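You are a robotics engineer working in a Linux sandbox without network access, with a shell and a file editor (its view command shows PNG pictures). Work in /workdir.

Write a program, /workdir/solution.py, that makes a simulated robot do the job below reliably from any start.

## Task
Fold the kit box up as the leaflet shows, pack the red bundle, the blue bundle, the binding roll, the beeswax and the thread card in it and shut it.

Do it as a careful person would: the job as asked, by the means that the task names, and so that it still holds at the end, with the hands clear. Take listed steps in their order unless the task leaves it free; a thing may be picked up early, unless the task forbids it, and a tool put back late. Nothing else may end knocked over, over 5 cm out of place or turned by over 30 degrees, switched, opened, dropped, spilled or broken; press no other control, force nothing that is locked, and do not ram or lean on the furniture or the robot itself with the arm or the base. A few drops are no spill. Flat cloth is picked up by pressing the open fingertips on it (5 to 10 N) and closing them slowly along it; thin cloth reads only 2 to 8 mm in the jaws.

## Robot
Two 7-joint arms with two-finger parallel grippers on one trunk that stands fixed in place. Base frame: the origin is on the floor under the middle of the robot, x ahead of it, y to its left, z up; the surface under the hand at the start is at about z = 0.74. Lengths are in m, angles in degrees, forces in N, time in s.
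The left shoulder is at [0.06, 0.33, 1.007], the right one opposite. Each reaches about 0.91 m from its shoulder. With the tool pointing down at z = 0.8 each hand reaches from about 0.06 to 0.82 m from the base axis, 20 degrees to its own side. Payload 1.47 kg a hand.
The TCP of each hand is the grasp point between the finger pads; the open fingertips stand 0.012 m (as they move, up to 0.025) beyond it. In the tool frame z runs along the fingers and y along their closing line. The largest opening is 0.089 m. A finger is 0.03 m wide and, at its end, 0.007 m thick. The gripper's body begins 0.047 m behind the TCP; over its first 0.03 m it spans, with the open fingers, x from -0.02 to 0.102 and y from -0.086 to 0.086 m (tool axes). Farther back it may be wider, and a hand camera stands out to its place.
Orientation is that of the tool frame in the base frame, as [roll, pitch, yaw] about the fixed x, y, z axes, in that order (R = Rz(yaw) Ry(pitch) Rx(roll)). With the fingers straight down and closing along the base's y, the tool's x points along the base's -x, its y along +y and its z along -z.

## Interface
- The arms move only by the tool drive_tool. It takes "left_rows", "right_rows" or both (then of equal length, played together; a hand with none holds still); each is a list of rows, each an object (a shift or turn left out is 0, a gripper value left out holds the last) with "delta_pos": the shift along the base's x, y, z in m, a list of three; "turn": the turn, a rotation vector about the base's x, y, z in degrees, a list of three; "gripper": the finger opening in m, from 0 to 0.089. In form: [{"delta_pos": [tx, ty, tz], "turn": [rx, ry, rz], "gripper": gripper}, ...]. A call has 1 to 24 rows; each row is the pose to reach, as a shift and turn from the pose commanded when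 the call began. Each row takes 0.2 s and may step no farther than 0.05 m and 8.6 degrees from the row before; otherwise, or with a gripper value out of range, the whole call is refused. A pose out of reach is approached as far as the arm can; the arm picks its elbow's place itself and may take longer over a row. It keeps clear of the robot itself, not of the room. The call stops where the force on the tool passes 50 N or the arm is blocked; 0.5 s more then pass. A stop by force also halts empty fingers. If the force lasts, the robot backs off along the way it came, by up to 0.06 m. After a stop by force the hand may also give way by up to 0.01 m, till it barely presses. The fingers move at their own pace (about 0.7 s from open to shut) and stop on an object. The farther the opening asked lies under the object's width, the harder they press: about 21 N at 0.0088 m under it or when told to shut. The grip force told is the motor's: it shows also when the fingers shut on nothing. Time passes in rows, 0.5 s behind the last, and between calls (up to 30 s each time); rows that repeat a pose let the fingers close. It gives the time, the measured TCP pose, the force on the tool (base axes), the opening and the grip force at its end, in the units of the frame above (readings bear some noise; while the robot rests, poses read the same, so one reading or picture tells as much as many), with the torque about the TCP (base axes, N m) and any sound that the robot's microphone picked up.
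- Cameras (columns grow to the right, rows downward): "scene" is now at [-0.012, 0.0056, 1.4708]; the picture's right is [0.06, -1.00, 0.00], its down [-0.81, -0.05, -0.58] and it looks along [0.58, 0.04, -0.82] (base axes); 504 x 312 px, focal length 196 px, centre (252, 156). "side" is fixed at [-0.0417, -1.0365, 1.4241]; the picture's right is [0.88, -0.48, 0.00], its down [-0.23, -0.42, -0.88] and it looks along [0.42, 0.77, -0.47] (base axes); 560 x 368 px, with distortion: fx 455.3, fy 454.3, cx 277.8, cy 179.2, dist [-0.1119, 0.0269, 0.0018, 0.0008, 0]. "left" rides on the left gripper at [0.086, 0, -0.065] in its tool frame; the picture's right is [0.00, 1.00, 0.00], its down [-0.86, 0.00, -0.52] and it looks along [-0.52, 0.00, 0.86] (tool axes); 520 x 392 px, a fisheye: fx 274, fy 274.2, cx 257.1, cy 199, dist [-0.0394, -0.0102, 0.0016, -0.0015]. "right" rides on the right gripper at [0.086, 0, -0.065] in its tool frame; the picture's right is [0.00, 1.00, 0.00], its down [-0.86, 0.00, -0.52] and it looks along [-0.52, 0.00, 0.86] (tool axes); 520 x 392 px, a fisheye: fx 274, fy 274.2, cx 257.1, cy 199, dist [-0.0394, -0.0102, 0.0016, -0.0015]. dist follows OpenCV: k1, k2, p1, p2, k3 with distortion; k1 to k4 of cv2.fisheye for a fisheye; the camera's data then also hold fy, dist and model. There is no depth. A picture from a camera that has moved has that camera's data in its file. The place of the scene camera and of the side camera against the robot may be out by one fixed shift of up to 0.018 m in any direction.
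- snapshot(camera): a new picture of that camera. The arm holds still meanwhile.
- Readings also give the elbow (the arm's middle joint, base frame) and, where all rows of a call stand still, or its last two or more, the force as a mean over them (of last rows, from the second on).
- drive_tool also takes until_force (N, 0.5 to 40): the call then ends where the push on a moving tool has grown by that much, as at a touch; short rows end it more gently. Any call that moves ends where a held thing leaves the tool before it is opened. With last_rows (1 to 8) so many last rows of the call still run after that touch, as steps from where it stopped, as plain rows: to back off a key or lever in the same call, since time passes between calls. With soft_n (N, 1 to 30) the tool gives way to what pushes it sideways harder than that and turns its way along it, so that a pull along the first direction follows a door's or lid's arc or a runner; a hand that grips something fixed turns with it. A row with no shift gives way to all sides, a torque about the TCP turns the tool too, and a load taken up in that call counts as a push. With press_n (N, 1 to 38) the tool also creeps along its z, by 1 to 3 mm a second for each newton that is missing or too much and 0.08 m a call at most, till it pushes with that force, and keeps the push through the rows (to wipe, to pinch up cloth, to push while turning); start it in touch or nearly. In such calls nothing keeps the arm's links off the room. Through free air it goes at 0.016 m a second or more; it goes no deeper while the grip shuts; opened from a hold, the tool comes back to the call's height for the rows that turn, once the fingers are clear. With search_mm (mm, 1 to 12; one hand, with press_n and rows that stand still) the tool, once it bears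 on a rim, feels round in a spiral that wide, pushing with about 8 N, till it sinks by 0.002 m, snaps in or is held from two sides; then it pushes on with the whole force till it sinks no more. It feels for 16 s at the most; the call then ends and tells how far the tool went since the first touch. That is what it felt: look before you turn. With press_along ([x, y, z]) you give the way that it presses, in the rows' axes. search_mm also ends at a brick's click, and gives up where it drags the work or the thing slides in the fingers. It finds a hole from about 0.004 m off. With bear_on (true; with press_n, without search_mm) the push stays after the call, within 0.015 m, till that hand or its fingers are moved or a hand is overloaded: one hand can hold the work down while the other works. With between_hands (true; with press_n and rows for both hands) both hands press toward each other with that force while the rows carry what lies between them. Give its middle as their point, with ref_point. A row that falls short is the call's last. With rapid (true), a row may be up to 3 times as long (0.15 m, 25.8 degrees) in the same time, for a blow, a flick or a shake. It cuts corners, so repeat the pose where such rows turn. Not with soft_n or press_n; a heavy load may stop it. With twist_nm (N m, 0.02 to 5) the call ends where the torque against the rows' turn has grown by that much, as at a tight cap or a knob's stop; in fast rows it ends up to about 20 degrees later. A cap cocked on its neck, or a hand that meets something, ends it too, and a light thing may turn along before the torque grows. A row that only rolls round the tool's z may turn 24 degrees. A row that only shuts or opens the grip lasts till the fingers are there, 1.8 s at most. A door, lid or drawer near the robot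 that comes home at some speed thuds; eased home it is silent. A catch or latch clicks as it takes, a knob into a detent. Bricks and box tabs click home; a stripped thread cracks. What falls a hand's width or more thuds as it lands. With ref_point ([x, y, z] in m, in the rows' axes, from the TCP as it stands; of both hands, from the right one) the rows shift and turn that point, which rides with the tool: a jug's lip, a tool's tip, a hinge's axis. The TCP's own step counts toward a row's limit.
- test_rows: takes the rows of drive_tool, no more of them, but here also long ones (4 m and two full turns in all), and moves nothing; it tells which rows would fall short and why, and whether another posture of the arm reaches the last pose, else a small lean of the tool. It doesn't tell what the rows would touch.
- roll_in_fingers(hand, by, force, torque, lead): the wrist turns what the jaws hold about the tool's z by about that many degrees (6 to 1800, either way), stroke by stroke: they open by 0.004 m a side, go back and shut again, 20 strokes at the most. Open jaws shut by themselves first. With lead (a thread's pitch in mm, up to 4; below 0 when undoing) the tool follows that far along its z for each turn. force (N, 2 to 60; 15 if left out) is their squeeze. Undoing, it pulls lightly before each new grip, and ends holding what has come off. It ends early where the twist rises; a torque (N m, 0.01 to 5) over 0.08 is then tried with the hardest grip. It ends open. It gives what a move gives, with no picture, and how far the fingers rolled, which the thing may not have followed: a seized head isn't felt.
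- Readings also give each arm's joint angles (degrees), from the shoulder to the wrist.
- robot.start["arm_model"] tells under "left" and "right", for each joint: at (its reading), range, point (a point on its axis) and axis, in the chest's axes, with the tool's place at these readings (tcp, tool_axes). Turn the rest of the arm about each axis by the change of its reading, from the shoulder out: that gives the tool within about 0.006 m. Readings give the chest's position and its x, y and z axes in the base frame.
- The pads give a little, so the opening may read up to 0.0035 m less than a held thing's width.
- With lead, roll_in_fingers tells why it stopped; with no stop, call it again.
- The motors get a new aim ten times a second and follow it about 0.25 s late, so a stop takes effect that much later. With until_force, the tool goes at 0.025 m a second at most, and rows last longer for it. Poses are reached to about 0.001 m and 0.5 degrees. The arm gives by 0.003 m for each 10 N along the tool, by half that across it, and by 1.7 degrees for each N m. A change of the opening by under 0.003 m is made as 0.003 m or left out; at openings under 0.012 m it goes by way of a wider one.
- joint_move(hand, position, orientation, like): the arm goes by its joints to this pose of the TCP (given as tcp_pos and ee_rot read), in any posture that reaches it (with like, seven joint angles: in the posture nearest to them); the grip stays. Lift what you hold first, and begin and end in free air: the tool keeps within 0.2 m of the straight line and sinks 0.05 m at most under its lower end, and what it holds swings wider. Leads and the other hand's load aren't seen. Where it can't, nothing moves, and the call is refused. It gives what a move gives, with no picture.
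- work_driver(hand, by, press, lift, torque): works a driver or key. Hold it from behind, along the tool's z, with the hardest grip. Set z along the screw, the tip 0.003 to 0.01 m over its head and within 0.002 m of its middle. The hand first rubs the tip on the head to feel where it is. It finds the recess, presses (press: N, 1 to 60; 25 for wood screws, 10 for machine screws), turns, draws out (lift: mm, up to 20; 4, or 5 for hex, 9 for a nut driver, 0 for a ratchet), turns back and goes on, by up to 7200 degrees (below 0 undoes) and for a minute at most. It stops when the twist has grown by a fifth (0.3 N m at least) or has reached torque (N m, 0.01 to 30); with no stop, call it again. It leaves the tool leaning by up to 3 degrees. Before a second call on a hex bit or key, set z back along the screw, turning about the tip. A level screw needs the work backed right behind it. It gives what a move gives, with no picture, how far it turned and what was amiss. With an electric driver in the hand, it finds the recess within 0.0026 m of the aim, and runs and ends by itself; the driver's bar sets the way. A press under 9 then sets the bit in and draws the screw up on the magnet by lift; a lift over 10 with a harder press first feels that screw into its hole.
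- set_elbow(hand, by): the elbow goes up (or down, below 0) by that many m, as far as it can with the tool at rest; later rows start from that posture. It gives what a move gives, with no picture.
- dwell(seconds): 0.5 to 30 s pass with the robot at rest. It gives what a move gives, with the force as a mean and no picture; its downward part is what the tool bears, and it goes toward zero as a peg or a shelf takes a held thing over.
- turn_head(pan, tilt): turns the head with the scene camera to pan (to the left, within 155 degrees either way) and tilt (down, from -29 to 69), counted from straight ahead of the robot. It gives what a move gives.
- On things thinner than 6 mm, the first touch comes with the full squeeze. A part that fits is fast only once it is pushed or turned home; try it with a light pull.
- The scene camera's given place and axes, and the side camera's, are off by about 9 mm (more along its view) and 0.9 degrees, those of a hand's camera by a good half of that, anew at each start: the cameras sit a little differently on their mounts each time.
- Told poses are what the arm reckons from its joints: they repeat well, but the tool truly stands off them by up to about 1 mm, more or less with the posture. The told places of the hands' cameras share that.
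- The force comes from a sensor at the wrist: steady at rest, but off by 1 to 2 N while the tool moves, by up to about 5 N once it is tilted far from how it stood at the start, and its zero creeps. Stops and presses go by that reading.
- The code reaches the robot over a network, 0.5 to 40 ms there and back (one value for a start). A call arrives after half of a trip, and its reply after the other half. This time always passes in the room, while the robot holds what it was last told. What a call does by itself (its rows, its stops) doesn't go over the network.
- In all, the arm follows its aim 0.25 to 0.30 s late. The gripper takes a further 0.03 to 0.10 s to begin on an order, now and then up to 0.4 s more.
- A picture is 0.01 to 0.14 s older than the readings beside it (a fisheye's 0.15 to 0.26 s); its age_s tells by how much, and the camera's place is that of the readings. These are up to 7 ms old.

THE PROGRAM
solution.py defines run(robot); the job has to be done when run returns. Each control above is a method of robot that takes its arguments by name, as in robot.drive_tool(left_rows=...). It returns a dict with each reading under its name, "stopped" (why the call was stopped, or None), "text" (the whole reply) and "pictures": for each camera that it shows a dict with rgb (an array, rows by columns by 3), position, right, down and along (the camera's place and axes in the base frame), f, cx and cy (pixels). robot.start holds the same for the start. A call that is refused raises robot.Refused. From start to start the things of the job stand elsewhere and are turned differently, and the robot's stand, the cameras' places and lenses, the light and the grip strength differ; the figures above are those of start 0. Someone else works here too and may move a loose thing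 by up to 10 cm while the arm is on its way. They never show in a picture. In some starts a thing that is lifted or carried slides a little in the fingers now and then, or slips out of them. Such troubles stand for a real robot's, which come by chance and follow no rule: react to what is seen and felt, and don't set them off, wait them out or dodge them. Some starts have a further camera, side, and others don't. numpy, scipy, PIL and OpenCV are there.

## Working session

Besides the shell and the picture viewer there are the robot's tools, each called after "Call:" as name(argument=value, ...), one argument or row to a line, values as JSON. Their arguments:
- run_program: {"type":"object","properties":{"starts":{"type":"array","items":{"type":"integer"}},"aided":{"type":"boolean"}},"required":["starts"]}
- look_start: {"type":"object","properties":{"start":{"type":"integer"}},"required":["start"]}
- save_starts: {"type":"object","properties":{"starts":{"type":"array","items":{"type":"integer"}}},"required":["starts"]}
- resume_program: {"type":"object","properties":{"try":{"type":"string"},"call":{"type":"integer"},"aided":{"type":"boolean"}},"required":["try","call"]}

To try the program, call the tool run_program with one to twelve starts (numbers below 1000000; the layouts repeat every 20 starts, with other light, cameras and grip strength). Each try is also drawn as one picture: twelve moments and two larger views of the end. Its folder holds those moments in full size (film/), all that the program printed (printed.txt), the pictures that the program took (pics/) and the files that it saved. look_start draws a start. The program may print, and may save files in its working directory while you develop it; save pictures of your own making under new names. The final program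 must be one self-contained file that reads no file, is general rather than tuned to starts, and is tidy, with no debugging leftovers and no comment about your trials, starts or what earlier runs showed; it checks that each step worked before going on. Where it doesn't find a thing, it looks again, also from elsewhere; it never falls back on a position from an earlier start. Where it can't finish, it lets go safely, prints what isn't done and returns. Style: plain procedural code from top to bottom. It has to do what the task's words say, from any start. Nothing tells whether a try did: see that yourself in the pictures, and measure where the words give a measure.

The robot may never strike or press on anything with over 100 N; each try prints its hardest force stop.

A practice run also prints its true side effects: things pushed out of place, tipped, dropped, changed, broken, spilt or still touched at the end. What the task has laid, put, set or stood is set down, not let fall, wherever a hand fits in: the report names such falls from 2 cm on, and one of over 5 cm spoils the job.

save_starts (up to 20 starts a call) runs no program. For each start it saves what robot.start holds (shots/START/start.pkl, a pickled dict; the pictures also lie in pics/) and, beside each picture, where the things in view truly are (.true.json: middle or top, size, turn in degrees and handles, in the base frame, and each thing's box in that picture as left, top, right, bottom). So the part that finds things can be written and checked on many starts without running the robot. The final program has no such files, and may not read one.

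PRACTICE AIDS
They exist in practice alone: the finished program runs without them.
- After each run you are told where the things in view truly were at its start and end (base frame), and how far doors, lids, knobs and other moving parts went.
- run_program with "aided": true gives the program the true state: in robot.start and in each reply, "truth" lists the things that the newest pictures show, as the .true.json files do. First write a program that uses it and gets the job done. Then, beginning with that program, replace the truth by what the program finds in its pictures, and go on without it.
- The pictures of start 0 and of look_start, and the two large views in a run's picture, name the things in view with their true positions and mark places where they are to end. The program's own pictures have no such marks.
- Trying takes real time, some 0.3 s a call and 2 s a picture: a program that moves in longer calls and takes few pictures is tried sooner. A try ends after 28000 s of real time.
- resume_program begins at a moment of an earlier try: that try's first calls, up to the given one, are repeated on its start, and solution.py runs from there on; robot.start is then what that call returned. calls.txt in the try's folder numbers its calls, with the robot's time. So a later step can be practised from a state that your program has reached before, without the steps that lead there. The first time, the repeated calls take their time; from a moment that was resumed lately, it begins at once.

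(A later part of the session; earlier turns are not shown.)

```bash
cd /workdir && ls dev dev/src && wc -l dev/src/*.py solution.py && cat dev/src/20_see.py
```

```text
dev:
30_fold_v1.py
arm.py
base.py
build.sh
col.py
col2.py
drops.py
droptest.sh
e1.py
e2.py
final.py
final_073.py
final_077.py
fit0.py
g.sh
gain.py
l.sh
lay.py
leaf.py
levels.py
lib.py
mosaic.npy
p.sh
resume.py
s.sh
samples.pkl
sheet.py
src
sub.py
surveys.py
t.py
v1.py
v10.py
v11.py
v12.py
v13.py
v14.py
v2.py
v3.py
v4.py
v5.py
v6.py
v7.py
v8.py
v9.py
view.py
x.py

dev/src:
10_motion.py
20_see.py
25_things.py
28_stock.py
30_fold.py
40_pack.py
50_run.py
80_dev.py
   317 dev/src/10_motion.py
   351 dev/src/20_see.py
   312 dev/src/25_things.py
   146 dev/src/28_stock.py
   359 dev/src/30_fold.py
    72 dev/src/40_pack.py
    90 dev/src/50_run.py
    93 dev/src/80_dev.py
  1600 solution.py
  3340 total


# ---------------------------------------------------------------- pictures
UNSEEN, OTHER, MAT, CARD, WHITE, RED, BLUE, YELLOW, ORANGE, PURPLE = range(10)
BLOOM = 0.5                     # pixels by which bright card spreads over the darker mat
MAT_TINT = vec(-0.26, 0.23)     # log(red / green) and log(blue / green) of the table's mat


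def as_view(hand, shot):
    """A hand camera's picture with its pixels sorted by colour; the mat serves as the white balance."""
    rgb = cv2.GaussianBlur(shot["rgb"].astype(np.float32), (0, 0), 0.7) + 4
    tint = np.log(rgb[..., ::2] / rgb[..., 1:2])
    mat = (tint[..., 0] < -0.12) & (tint[..., 1] > 0.1) & (rgb[..., 2] > 60)
    if mat.mean() > 0.04:
        rig.balance[hand] = np.median(tint[mat], axis=0) - MAT_TINT, np.median(rgb[mat][:, 1])
    cast, level = rig.balance[hand]
    red, blue = np.moveaxis(tint - cast, 2, 0)
    light = rgb.max(axis=2) / level
    burnt = (rgb[..., :2] > 254).all(axis=2)
    rows, columns = np.indices(light.shape)
    rules = {
        UNSEEN: (light < 0.3) | (rows > 335) | (np.hypot(rows - shot["cy"], columns - shot["cx"]) > 0.93 * shot["f"]),
        RED: (red > 0.55) & (abs(blue) < 0.3 * red),
        PURPLE: (red > 0.08) & (blue > 0.35),
        BLUE: (red < -0.1) & (blue > -red) & (blue > np.interp(light, (0.9, 1.4, 1.9), (0.45, 0.33, 0.22))) & (light > 0.75),
        MAT: (red < -0.05) & (blue > 0.03) & (blue - red > 0.14) & ~burnt,
        WHITE: (abs(red) < 0.13) & (abs(blue) < 0.17) & (light > 1.25) | burnt & (blue > -0.17),
        YELLOW: (red > -0.17) & (blue < -0.3) & (blue < -4.2 * red) | burnt,
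        ORANGE: (red > 0.12) & (blue < -0.52) & (light > 1.15),
        CARD: (red > 0.085) & (blue < -0.17),
    }
    return SimpleNamespace(hand=hand, shot=shot, warmth=rgb[..., 0] - rgb[..., 2], green=rgb[..., 1],
                           colour=np.select(list(rules.values()), list(rules), OTHER).astype(np.uint8))


def look(*hands):
    """Let the arms come to rest and take a picture with each of these hands."""
    wait(0.6)
    for hand in hands:
        rig.goal[hand] = measured(hand)
    return [as_view(hand, dev_shot(hand)) for hand in hands]


def camera_frame(view):
    """The camera's place and axes, corrected for how it truly sits on its mount."""
    axes = np.c_[view.shot["right"], view.shot["down"], view.shot["along"]]
    mount = rig.mount[view.hand]
    return view.shot["position"] + axes @ mount[:3], axes @ turned(mount[3:])


def project(view, points):
    """The pixels at which a fisheye picture shows these points."""
    place, axes = camera_frame(view)
    local = (points - place) @ axes
    aside = np.hypot(local[..., 0], local[..., 1]) + 1e-9
    angle = np.minimum(np.arctan2(aside, local[..., 2]), 1.4)
    stretch = angle * np.polyval(np.r_[view.shot["dist"][::-1], 1], angle ** 2) / aside
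    return local[..., :2] * stretch[..., None] * (view.shot["f"], view.shot["fy"]) + (view.shot["cx"], view.shot["cy"])


def sample(image, pixels, order=0):
    return map_coordinates(image, [pixels[..., 1], pixels[..., 0]], order=order)


def grid(low, high, step):
    return np.stack(np.meshgrid(*(np.arange(a, b, step) for a, b in zip(low, high)), indexing="ij"), axis=-1)


def from_above(view, places, height):
    """The colours that the picture shows at these places of a level plane."""
    return sample(view.colour, project(view, np.dstack([places, np.full(places.shape[:2], table.top + height)])))


def rated(colours, ratings, otherwise):
    """A number for each colour; what is unseen counts for nothing."""
    values = np.full(PURPLE + 1, otherwise, np.float32)
    values[[UNSEEN, *ratings]] = [0, *ratings.values()]
    return values[colours]


def grown(mask, radius):
    return cv2.dilate(mask.astype(np.uint8), cv2.getStructuringElement(cv2.MORPH_ELLIPSE, (2 * round(radius) + 1,) * 2)) > 0


def bridged(mask, radius):
    """The mask with its gaps filled, where they are narrower than twice the radius."""
    return ~grown(~grown(mask, radius), radius)


def spun(points, degrees):
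    return points @ turned([0, 0, degrees])[:2, :2].T


def rectangle(length, width):
    return vec((1, 1), (-1, 1), (-1, -1), (1, -1)) * (length / 2, width / 2)


def best_match(places, layers, turns, margin):
    """Where and how turned a shape best covers high ratings and has low ones round it.

    Each layer is a map of ratings over `places` and the shape's polygons. Returns the score, the place and the turn.
    """
    step = places[1, 0, 0] - places[0, 0, 0]
    best = -np.inf, None, None
    for turn in turns:
        scores = 0
        for ratings, polygons in layers:
            half = math.ceil((max(np.linalg.norm(p, axis=1).max() for p in polygons) + margin) / step) + 1
            fine = np.zeros((6 * half + 3,) * 2, np.uint8)
            for polygon in polygons:
                cv2.fillPoly(fine, [np.round((spun(polygon, turn)[:, ::-1] / step + half) * 48 + 16).astype(np.int32)], 1, shift=4)
            ring = (cv2.distanceTransform(1 - fine, cv2.DIST_L2, 3) < 3 * margin / step) & (fine == 0)
            stencil = 9 * cv2.resize(fine / fine.sum() - ring / ring.sum(), (2 * half + 1,) * 2, interpolation=cv2.INTER_AREA)
            scores = scores + cv2.filter2D(ratings, -1, stencil, borderType=cv2.BORDER_CONSTANT)
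        peak = np.unravel_index(scores.argmax(), scores.shape)
        if scores[peak] > best[0]:
            best = float(scores[peak]), places[peak], float(turn)
    return best


# ---------------------------------------------------------------- the table, the leaflet and the loose things
LEAFLET = vec(0.193, 0.42, 0.265)   # depth, width and height of its sloping stand

# The outlines have the direction in which the fingers close as their x; `period` is the turn after which they look the same,
# and `trim` are the colours of their labels and rims.
THINGS = {
    "red bundle": SimpleNamespace(colour=RED, outline=rectangle(0.048, 0.09), height=0.018, period=180, trim=[WHITE]),
    "blue bundle": SimpleNamespace(colour=BLUE, outline=rectangle(0.048, 0.09), height=0.018, period=180, trim=[WHITE]),
    "binding roll": SimpleNamespace(colour=YELLOW, outline=0.0242 * toward(np.arange(7.5, 360, 15)).T, height=0.02, period=15, trim=[]),
    "beeswax": SimpleNamespace(colour=ORANGE, outline=0.025 * toward(np.arange(30, 360, 60)).T, height=0.018, period=60, trim=[WHITE]),
    "thread card": SimpleNamespace(colour=PURPLE, outline=rectangle(0.044, 0.056), height=0.016, period=180, trim=[WHITE, OTHER]),
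}


def find_table(views):
    """Measure where the mat ends on all four sides."""
    places = grid((0.1, -1.0), (1.2, 1.1), 0.004)
    seen = np.array([from_above(view, places, 0) for view in views])
    votes = rated(seen, {MAT: 1, YELLOW: 0, WHITE: 0, CARD: -0.1}, -1).sum(axis=0).clip(-1, 1)
    xs, ys = places[:, 0, 0], places[0, :, 1]
    tally = np.cumsum(votes[:, abs(ys - 0.07) < 0.55].sum(axis=1))
    table.edge, table.back = xs[tally[xs < 0.7].argmin()], xs[tally.argmax()]
    tally = np.cumsum(votes[abs(xs - table.edge - 0.17) < 0.13].sum(axis=0))
    table.right, table.left = ys[tally[ys < 0].argmin()], ys[tally.argmax()]


def find_leaflet(views):
    """Measure where the leaflet stands, by the line on which it meets the mat."""
    places = grid((table.edge + 0.2, table.right), (table.back - 0.03, table.left), 0.005)
    seen = np.array([from_above(view, places, 0) for view in views])
    ratings = np.where((seen == MAT).any(axis=0), -1, (seen == WHITE).any(axis=0)).astype(np.float32)
    foot = rectangle(0.08, LEAFLET[1]) + (0.04, 0)
    score, place, turn = best_match(places, [(ratings, [foot])], np.arange(-30, 31, 2), 0.02)
    if score > 0.35:
        table.leaflet = SimpleNamespace(place=place + toward(turn) * LEAFLET[0] / 2, turn=turn)


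def spot(view, name, low, high, tumbled=False):
    """Look for a thing within a rectangle of the table, lying flat or else on edge. Returns the match's score, its place and its turn."""
    thing = THINGS[name]
    outline, height, period = thing.outline, thing.height * 0.7, thing.period
    if tumbled:
        outline, height, period = rectangle(thing.height, 1.8 * outline[:, 1].max()), 0.042, 180

    def match(places, turns):
        colours = from_above(view, places, height)
        span = 0.014 / (places[1, 0, 0] - places[0, 0, 0])
        on_table = ((places > (table.edge + 0.05 * tumbled, table.right + 0.02)) & (places < (table.back - 0.06, table.left - 0.03))).all(axis=2)
        # In glaring light the beeswax looks as yellow as the binding roll; the label across it tells them apart.
        warm = np.isin(colours, (YELLOW, ORANGE)) & on_table
        label = bridged(warm, span) & ~grown(colours != WHITE, span / 6)
        colours[warm & grown(label, 1.5 * span)] = ORANGE
        own = (colours == thing.colour) & on_table
        if thing.trim:
            own = bridged(own, span) | grown(own, span) & np.isin(colours, thing.trim)
        ratings = np.where(own, 1, rated(colours, {thing.colour: 0}, -1))
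        return best_match(places, [(ratings, [outline])], turns, 0.007)
    _, place, turn = match(grid(low, high, 0.004), np.arange(0, period, 15))
    return match(grid(place - 0.07, place + 0.07, 0.001), turn + np.arange(-16, 17, 2) * (period > 15))


def find_thing(views, name, low, high, sure=1.0):
    """Note where and how a thing lies, if one of the pictures shows it within this rectangle. Returns whether one does."""
    thing = THINGS[name]
    low, high = np.maximum(low, (table.edge, table.right)), np.minimum(high, (table.back, table.left))
    for tumbled in (False, True)[:1 + thing.fell]:
        score, place, turn = max((spot(view, name, low, high, tumbled) for view in views), key=lambda match: match[0])
        dev_spot(name, score, place, turn, sure, tumbled)
        if score > sure - 0.3 * tumbled:
            thing.place, thing.turn, thing.tumbled = place, turn, tumbled
            return True
    return False


# ---------------------------------------------------------------- the blank, panel by panel

def panel(parent, out, crease, corners, symmetric=False):
    """A panel that hangs on `parent` by a crease that far along `out`; lengths are given in mm."""
    corners = vec(*corners) / 1000
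    if symmetric:
        corners = np.r_[corners, corners[::-1] * (-1, 1)]
    points, runs = [], []
    for a, b in zip(corners, np.roll(corners, -1, axis=0)):
        count = math.ceil(np.linalg.norm(b - a) / 0.006)
        points += [a + (b - a) * (k + 0.5) / count for k in range(count)]
        runs += [(b - a) / np.linalg.norm(b - a)] * count
    rim = np.concatenate([np.linspace(a, b, 6)[:-1] for a, b in zip(corners, np.roll(corners, -1, axis=0))])
    return SimpleNamespace(parent=parent, out=vec(*out, 0), crease=crease / 1000, rim=rim, points=vec(*points), runs=vec(*runs))


BOARD = 0.003           # thickness of the card
SIDES = {1: "far", -1: "near"}
FRONT = ("front wall", "wall top", "inner wall")
PANELS = {
    "floor": panel(None, (0, 0), 0, [(91.5, -96.6), (91.5, 96.6)], True),
    "front wall": panel("floor", (0, 1), 96.6, [(93.5, 96.6), (93.5, 144.6)], True),
    "wall top": panel("front wall", (0, 1), 144.6, [(89.3, 144.6), (89.3, 151.3)], True),
    "inner wall": panel("wall top", (0, 1), 151.3, [(89.3, 151.3), (87, 198), (67, 198), (66, 200.8), (35, 200.8), (34, 198)], True),
    "back wall": panel("floor", (0, -1), 96.6, [(91.5, -96.6), (91.5, -144.6)], True),
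    "lid": panel("back wall", (0, -1), 144.6, [(87, -144.6), (87, -327.6)], True),
    "flap": panel("lid", (0, -1), 327.6, [(81.5, -327.6), (71, -366)], True),
}
for sign, word in SIDES.items():
    for part, hangs_on, way_out, distance, shape in (
            ("side", "floor", (sign, 0), 91.5, [(91.5, -94.5), (140, -94.5), (140, 94.5), (91.5, 94.5)]),
            ("front ear", word + " side", (0, 1), 93.2, [(95.8, 93.2), (138, 93.2), (138, 135), (127.5, 153.6), (95.8, 153.6)]),
            ("back ear", word + " side", (0, -1), 93.2, [(94.5, -93.2), (137.5, -93.2), (137, -130), (127, -148.5), (94.5, -148.5)]),
            ("wing", "lid", (sign, 0), 87, [(87, -150), (98.5, -154), (109, -164), (118, -177.5), (126, -192), (126, -305), (87, -320)])):
        PANELS[f"{word} {part}"] = panel(hangs_on, way_out, distance, [(sign * u, v) for u, v in shape])


def panel_frames():
    """For each panel the matrix and the shift that take a point of the flat blank to where it is now."""
    level = np.eye(3)
    level[:2, :2] = box_axes()
    frames = {"floor": (level, np.r_[box.middle, table.top + BOARD / 2])}
    for name, part in list(PANELS.items())[1:]:
        axes, origin = frames[part.parent]
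        bend, crease = turned(np.cross(part.out, UP) * box.folds[name]), part.out * part.crease
        frames[name] = axes @ bend, origin + axes @ (crease - bend @ crease)
    return frames


def placed(frame, flat, face=0.0):
    return flat @ frame[0][:, :2].T + frame[0][:, 2] * face * BOARD / 2 + frame[1]


def outline_points(view):
    """The points of the panels' edges that should stand out against the table in this picture.

    Returns their panels' numbers, their places on the flat blank, their pixels and their outward normals.
    """
    frames = panel_frames()
    covered = np.zeros(view.colour.shape, np.uint8)
    found = []
    for number, (name, part) in enumerate(PANELS.items()):
        for face in (-1, 1):
            cv2.fillPoly(covered, [np.round(16 * project(view, placed(frames[name], part.rim, face))).astype(np.int32)], 1, shift=4)
        lower, upper = (project(view, placed(frames[name], part.points, face)) for face in (-1, 1))
        along = project(view, placed(frames[name], part.points + 0.001 * part.runs, 1)) - upper
        for normal in (along[:, ::-1] * (1, -1), along[:, ::-1] * (-1, 1)):
            normal = normal / (np.linalg.norm(normal, axis=1, keepdims=True) + 1e-9)
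            face = np.sign(((upper - lower) * normal).sum(axis=1, keepdims=True))
            found.append(np.c_[np.full(len(face), number), part.points, face * BOARD / 2, np.where(face > 0, upper, lower), normal])
    found = np.concatenate(found)
    pixels, normals = found[:, 4:6], found[:, 6:]
    found = found[(sample(view.colour, pixels + 4 * normals) != UNSEEN) & (sample(view.colour, pixels - 4 * normals) != UNSEEN)
                  & (sum(sample(covered, pixels + gap * normals) for gap in (2.5, 5)) == 0)]
    return found[:, 0].astype(int), found[:, 1:4], found[:, 4:6], found[:, 6:]


def nearest_edges(view, pixels, normals, reach):
    """How far along each normal the picture changes from card to mat or tape; NaN where it doesn't within reach."""
    offsets = np.arange(-reach - 3, reach + 3.1, 0.25)
    line = pixels[:, None] + offsets[:, None] * normals[:, None]
    warmth, green, colour = sample(view.warmth, line, 1), sample(view.green, line, 1), sample(view.colour, line)
    to_mat = (warmth[:, 8:-16] - warmth[:, 16:-8]) * (colour[:, 24:] == MAT)
    to_tape = (green[:, 16:-8] - green[:, 8:-16]) * (colour[:, 24:] == YELLOW)
    step = (to_mat + 2 * to_tape) * np.isin(colour[:, :-24], (CARD, ORANGE))
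    best = np.arange(len(step)), step.argmax(axis=1)
    return np.where(step[best] > 12, offsets[12:-12][best[1]] - BLOOM * np.sign(to_mat[best] - to_tape[best]), np.nan)


def fit_box(views, loose=(), calibrate=False, leeway=3):
    """Fit the box's place, the angles of the `loose` folds and, if asked, the cameras' mounts to the outline in the pictures.

    Returns whether the pictures bear the result out to within `leeway` pixels.
    """
    def take(change):
        values = start + change * doubt
        box.middle, box.turn = values[:2], values[2]
        box.folds.update(zip(loose, values[3:]))
        if calibrate:
            rig.mount = dict(zip(HANDS, values[-12:].reshape(2, 6)))

    def misses(change):
        take(change)
        axes, origins = map(np.array, zip(*panel_frames().values()))
        return np.concatenate([((project(view, np.einsum("nij,nj->ni", axes[number], flat) + origins[number]) - pixels) * normals).sum(axis=1)
                               for view, number, flat, pixels, normals in matches] + [change])
    start = np.r_[box.middle, box.turn, [box.folds[name] for name in loose], np.ravel([rig.mount[hand] for hand in HANDS] * calibrate)]
    doubt = np.r_[0.004, 0.004, 1.5, [8.0] * len(loose), ([0.003] * 3 + [0.4] * 3) * 2 * calibrate]
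    change = np.zeros(len(start))
    for reach in (20, 12, 6, 3):
        matches = []
        for view in views:
            number, flat, pixels, normals = outline_points(view)
            offset = nearest_edges(view, pixels, normals, reach)
            kept = np.isfinite(offset)
            matches.append((view, number[kept], flat[kept], (pixels + offset[:, None] * normals)[kept], normals[kept]))
        change = least_squares(misses, change, loss="soft_l1", f_scale=0.7, max_nfev=12).x
        take(change)
    right, wrong = outline_agreement(views, leeway)
    dev_fit(misses(change), right, wrong, loose)
    if right >= 20 and wrong <= 0.12 * right:
        return True
    take(0.0)
    return False


def outline_agreement(views, leeway=3):
    """At how many points the pictures bear the box's outline out, and at how many they show the mat within it."""
    right = wrong = 0
    for view in views:
        _, _, pixels, normals = outline_points(view)
        inside, outside = (sample(view.colour, pixels + gap * normals) for gap in (-leeway, leeway))
        right += np.sum(np.isin(inside, (CARD, ORANGE)) & np.isin(outside, (MAT, YELLOW)))
        wrong += np.sum(inside == MAT)
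    return right, wrong


def guess_folds(views):
    """Take that one of the guesses at the folds with which the outline agrees best."""
    def agreement(guess):
        box.folds.update(guess)
        return np.subtract(*outline_agreement(views))
    box.folds.update(max(box.guesses, key=agreement, default={}))


def search_box(views, turns):
    """Search the whole table for the box, folded as it is now and turned from where it was by one of `turns`."""
    places = grid((0.1, -0.7), (1.0, 0.8), 0.006)
    frames = panel_frames()
    layers = []
    for view in views:
        eye = camera_frame(view)[0]
        rims = [placed(frames[name], part.rim) - eye for name, part in PANELS.items()]
        shadows = [eye[:2] + rim[:, :2] * ((table.top - eye[2]) / np.minimum(rim[:, 2:], -0.1)) - box.middle for rim in rims]
        layers.append((rated(from_above(view, places, 0), {CARD: 1, MAT: -1}, 0), shadows))
    _, box.middle, turn = best_match(places, layers, turns, 0.02)
    box.turn = wrap(box.turn + turn)
```

```bash
cd /workdir && cat dev/g.sh dev/surveys.py dev/final.py
```

```text
#!/bin/bash
# g.sh RUNGLOB cast
export OMP_NUM_THREADS=1 OPENBLAS_NUM_THREADS=1; cd /workdir
python3 dev/gain.py "$1" 0,65,150 $2 > /tmp/g1.txt 2>&1 & python3 dev/gain.py "$1" 170,190,210 $2 > /tmp/g2.txt 2>&1; wait
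echo "levels own,65,150,170,190,210 cast $2"; paste -d '' /tmp/g1.txt <(cut -c21- /tmp/g2.txt) | sed 's/mm//g; s/  */ /g'
# surveys.py GLOB: replay the first survey of runs from their picture files, against the layout's truth
exec(open('/workdir/dev/lib.py').read())
import os
T = {}
for f in sorted(glob.glob('/workdir/shots/*/pics/*.true.json')):
    j = json.load(open(f)); j = j if isinstance(j, list) else j.get('things', j)
    for t in j: T.setdefault(int(f.split('/')[3]) % 20, {})[t['name']] = t
if not os.path.exists('/tmp/leaflets.pkl'):
    L = {}
    for f in sorted(glob.glob('/workdir/runs/0[4-7]*/data.pkl')):
        k = int(f.split('start')[-1].split('/')[0]) % 20
        if k not in L:
            t = [t for d in pickle.load(open(f, 'rb'))['data'] for t in d['truth'] or [] if t['name'] == 'kit box leaflet']
            if t: L[k] = t[0]
    pickle.dump(L, open('/tmp/leaflets.pkl', 'wb'))
for k, t in pickle.load(open('/tmp/leaflets.pkl', 'rb')).items(): T[k]['kit box leaflet'] = t
for d in sorted(glob.glob('/workdir/runs/' + sys.argv[1])):
    s = int(d.split('start')[-1]); t = T[s % 20]; reset()
    if len(glob.glob(d + '/pics/*.png')) < 100: continue
    fs = sorted((p for p in glob.glob(d + '/pics/*.png') if not os.path.basename(p).startswith('000') and 'scene' not in p), key=lambda p: int(os.path.basename(p).split('_')[0]))[:4]
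    views = [file_view(f) for f in fs]; table.leaflet = None; find_table(views); find_leaflet(views); out = []
    for n in THINGS:
        ms = [spot(v, n, (table.edge, table.right), (table.back, table.left)) for v in views]; c = t[n]['centre'][:2]
        good = max([m[0] for m in ms if np.linalg.norm(m[1] - c) < 0.035], default=0); bad = max([m[0] for m in ms if np.linalg.norm(m[1] - c) >= 0.035], default=0)
        if good < 1.25 or bad > 0.75: out.append(f'{n} {good:.2f}/{bad:.2f}')
    e = (table.leaflet.place - t['kit box leaflet']['centre'][:2]) * 1000 if table.leaflet and 'kit box leaflet' in t else None
    size = vec(table.back - table.edge, table.left - table.right)
    if out or not table.leaflet or e is not None and abs(e).max() > 25 or abs(size - (0.7, 1.37)).max() > 0.04: print(s, size.round(2), e if e is None else e.round(), *out)
print('done')
# builds the final program: the sources without the dev hooks
import re, glob, ast, sys, builtins
src = ''.join(open(f).read() for f in sorted(glob.glob('/workdir/dev/src/[1-7]*.py')))
src = src.replace('dev_shot(hand)', 'rig.robot.snapshot(camera=hand)["pictures"][hand]')
src = src.replace('except rig.robot.Refused as refusal:', 'except rig.robot.Refused:')
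src = ''.join(l for l in src.splitlines(True) if not re.match(r'\s*dev_\w+\(', l))
assert 'dev_' not in src
tree = ast.parse(src)
top = {n.name for n in tree.body if isinstance(n, (ast.FunctionDef, ast.ClassDef))} | {t.id for n in tree.body if isinstance(n, ast.Assign) for t in n.targets if isinstance(t, ast.Name)}
used = {n.id for n in ast.walk(tree) if isinstance(n, ast.Name) and isinstance(n.ctx, ast.Load)}
print('unused globals', top - used - {'run'})
for f in ast.walk(tree):
    if isinstance(f, ast.FunctionDef):
        st = {n.id for n in ast.walk(f) if isinstance(n, ast.Name) and isinstance(n.ctx, ast.Store)} | {a.arg for a in f.args.args}
        ld = {n.id for n in ast.walk(f) if isinstance(n, ast.Name) and isinstance(n.ctx, ast.Load)}
        if st - ld - {'_'}: print('unused in', f.name, st - ld - {'_'})
allst = {n.id for n in ast.walk(tree) if isinstance(n, ast.Name) and isinstance(n.ctx, ast.Store)} | {a.arg for n in ast.walk(tree) if isinstance(n, ast.arguments) for a in n.args + [x for x in (n.vararg, n.kwarg) if x]} | {n.name for n in ast.walk(tree) if isinstance(n, (ast.FunctionDef, ast.ClassDef, ast.ExceptHandler))} | {(a.asname or a.name) for n in ast.walk(tree) if isinstance(n, (ast.Import, ast.ImportFrom)) for a in n.names}
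print('undefined', used - allst - set(dir(builtins)))
print('lines', src.count('\n'), 'longest', max(map(len, src.split('\n'))))
open(sys.argv[1] if len(sys.argv) > 1 else '/workdir/solution.py', 'w').write(src)
```

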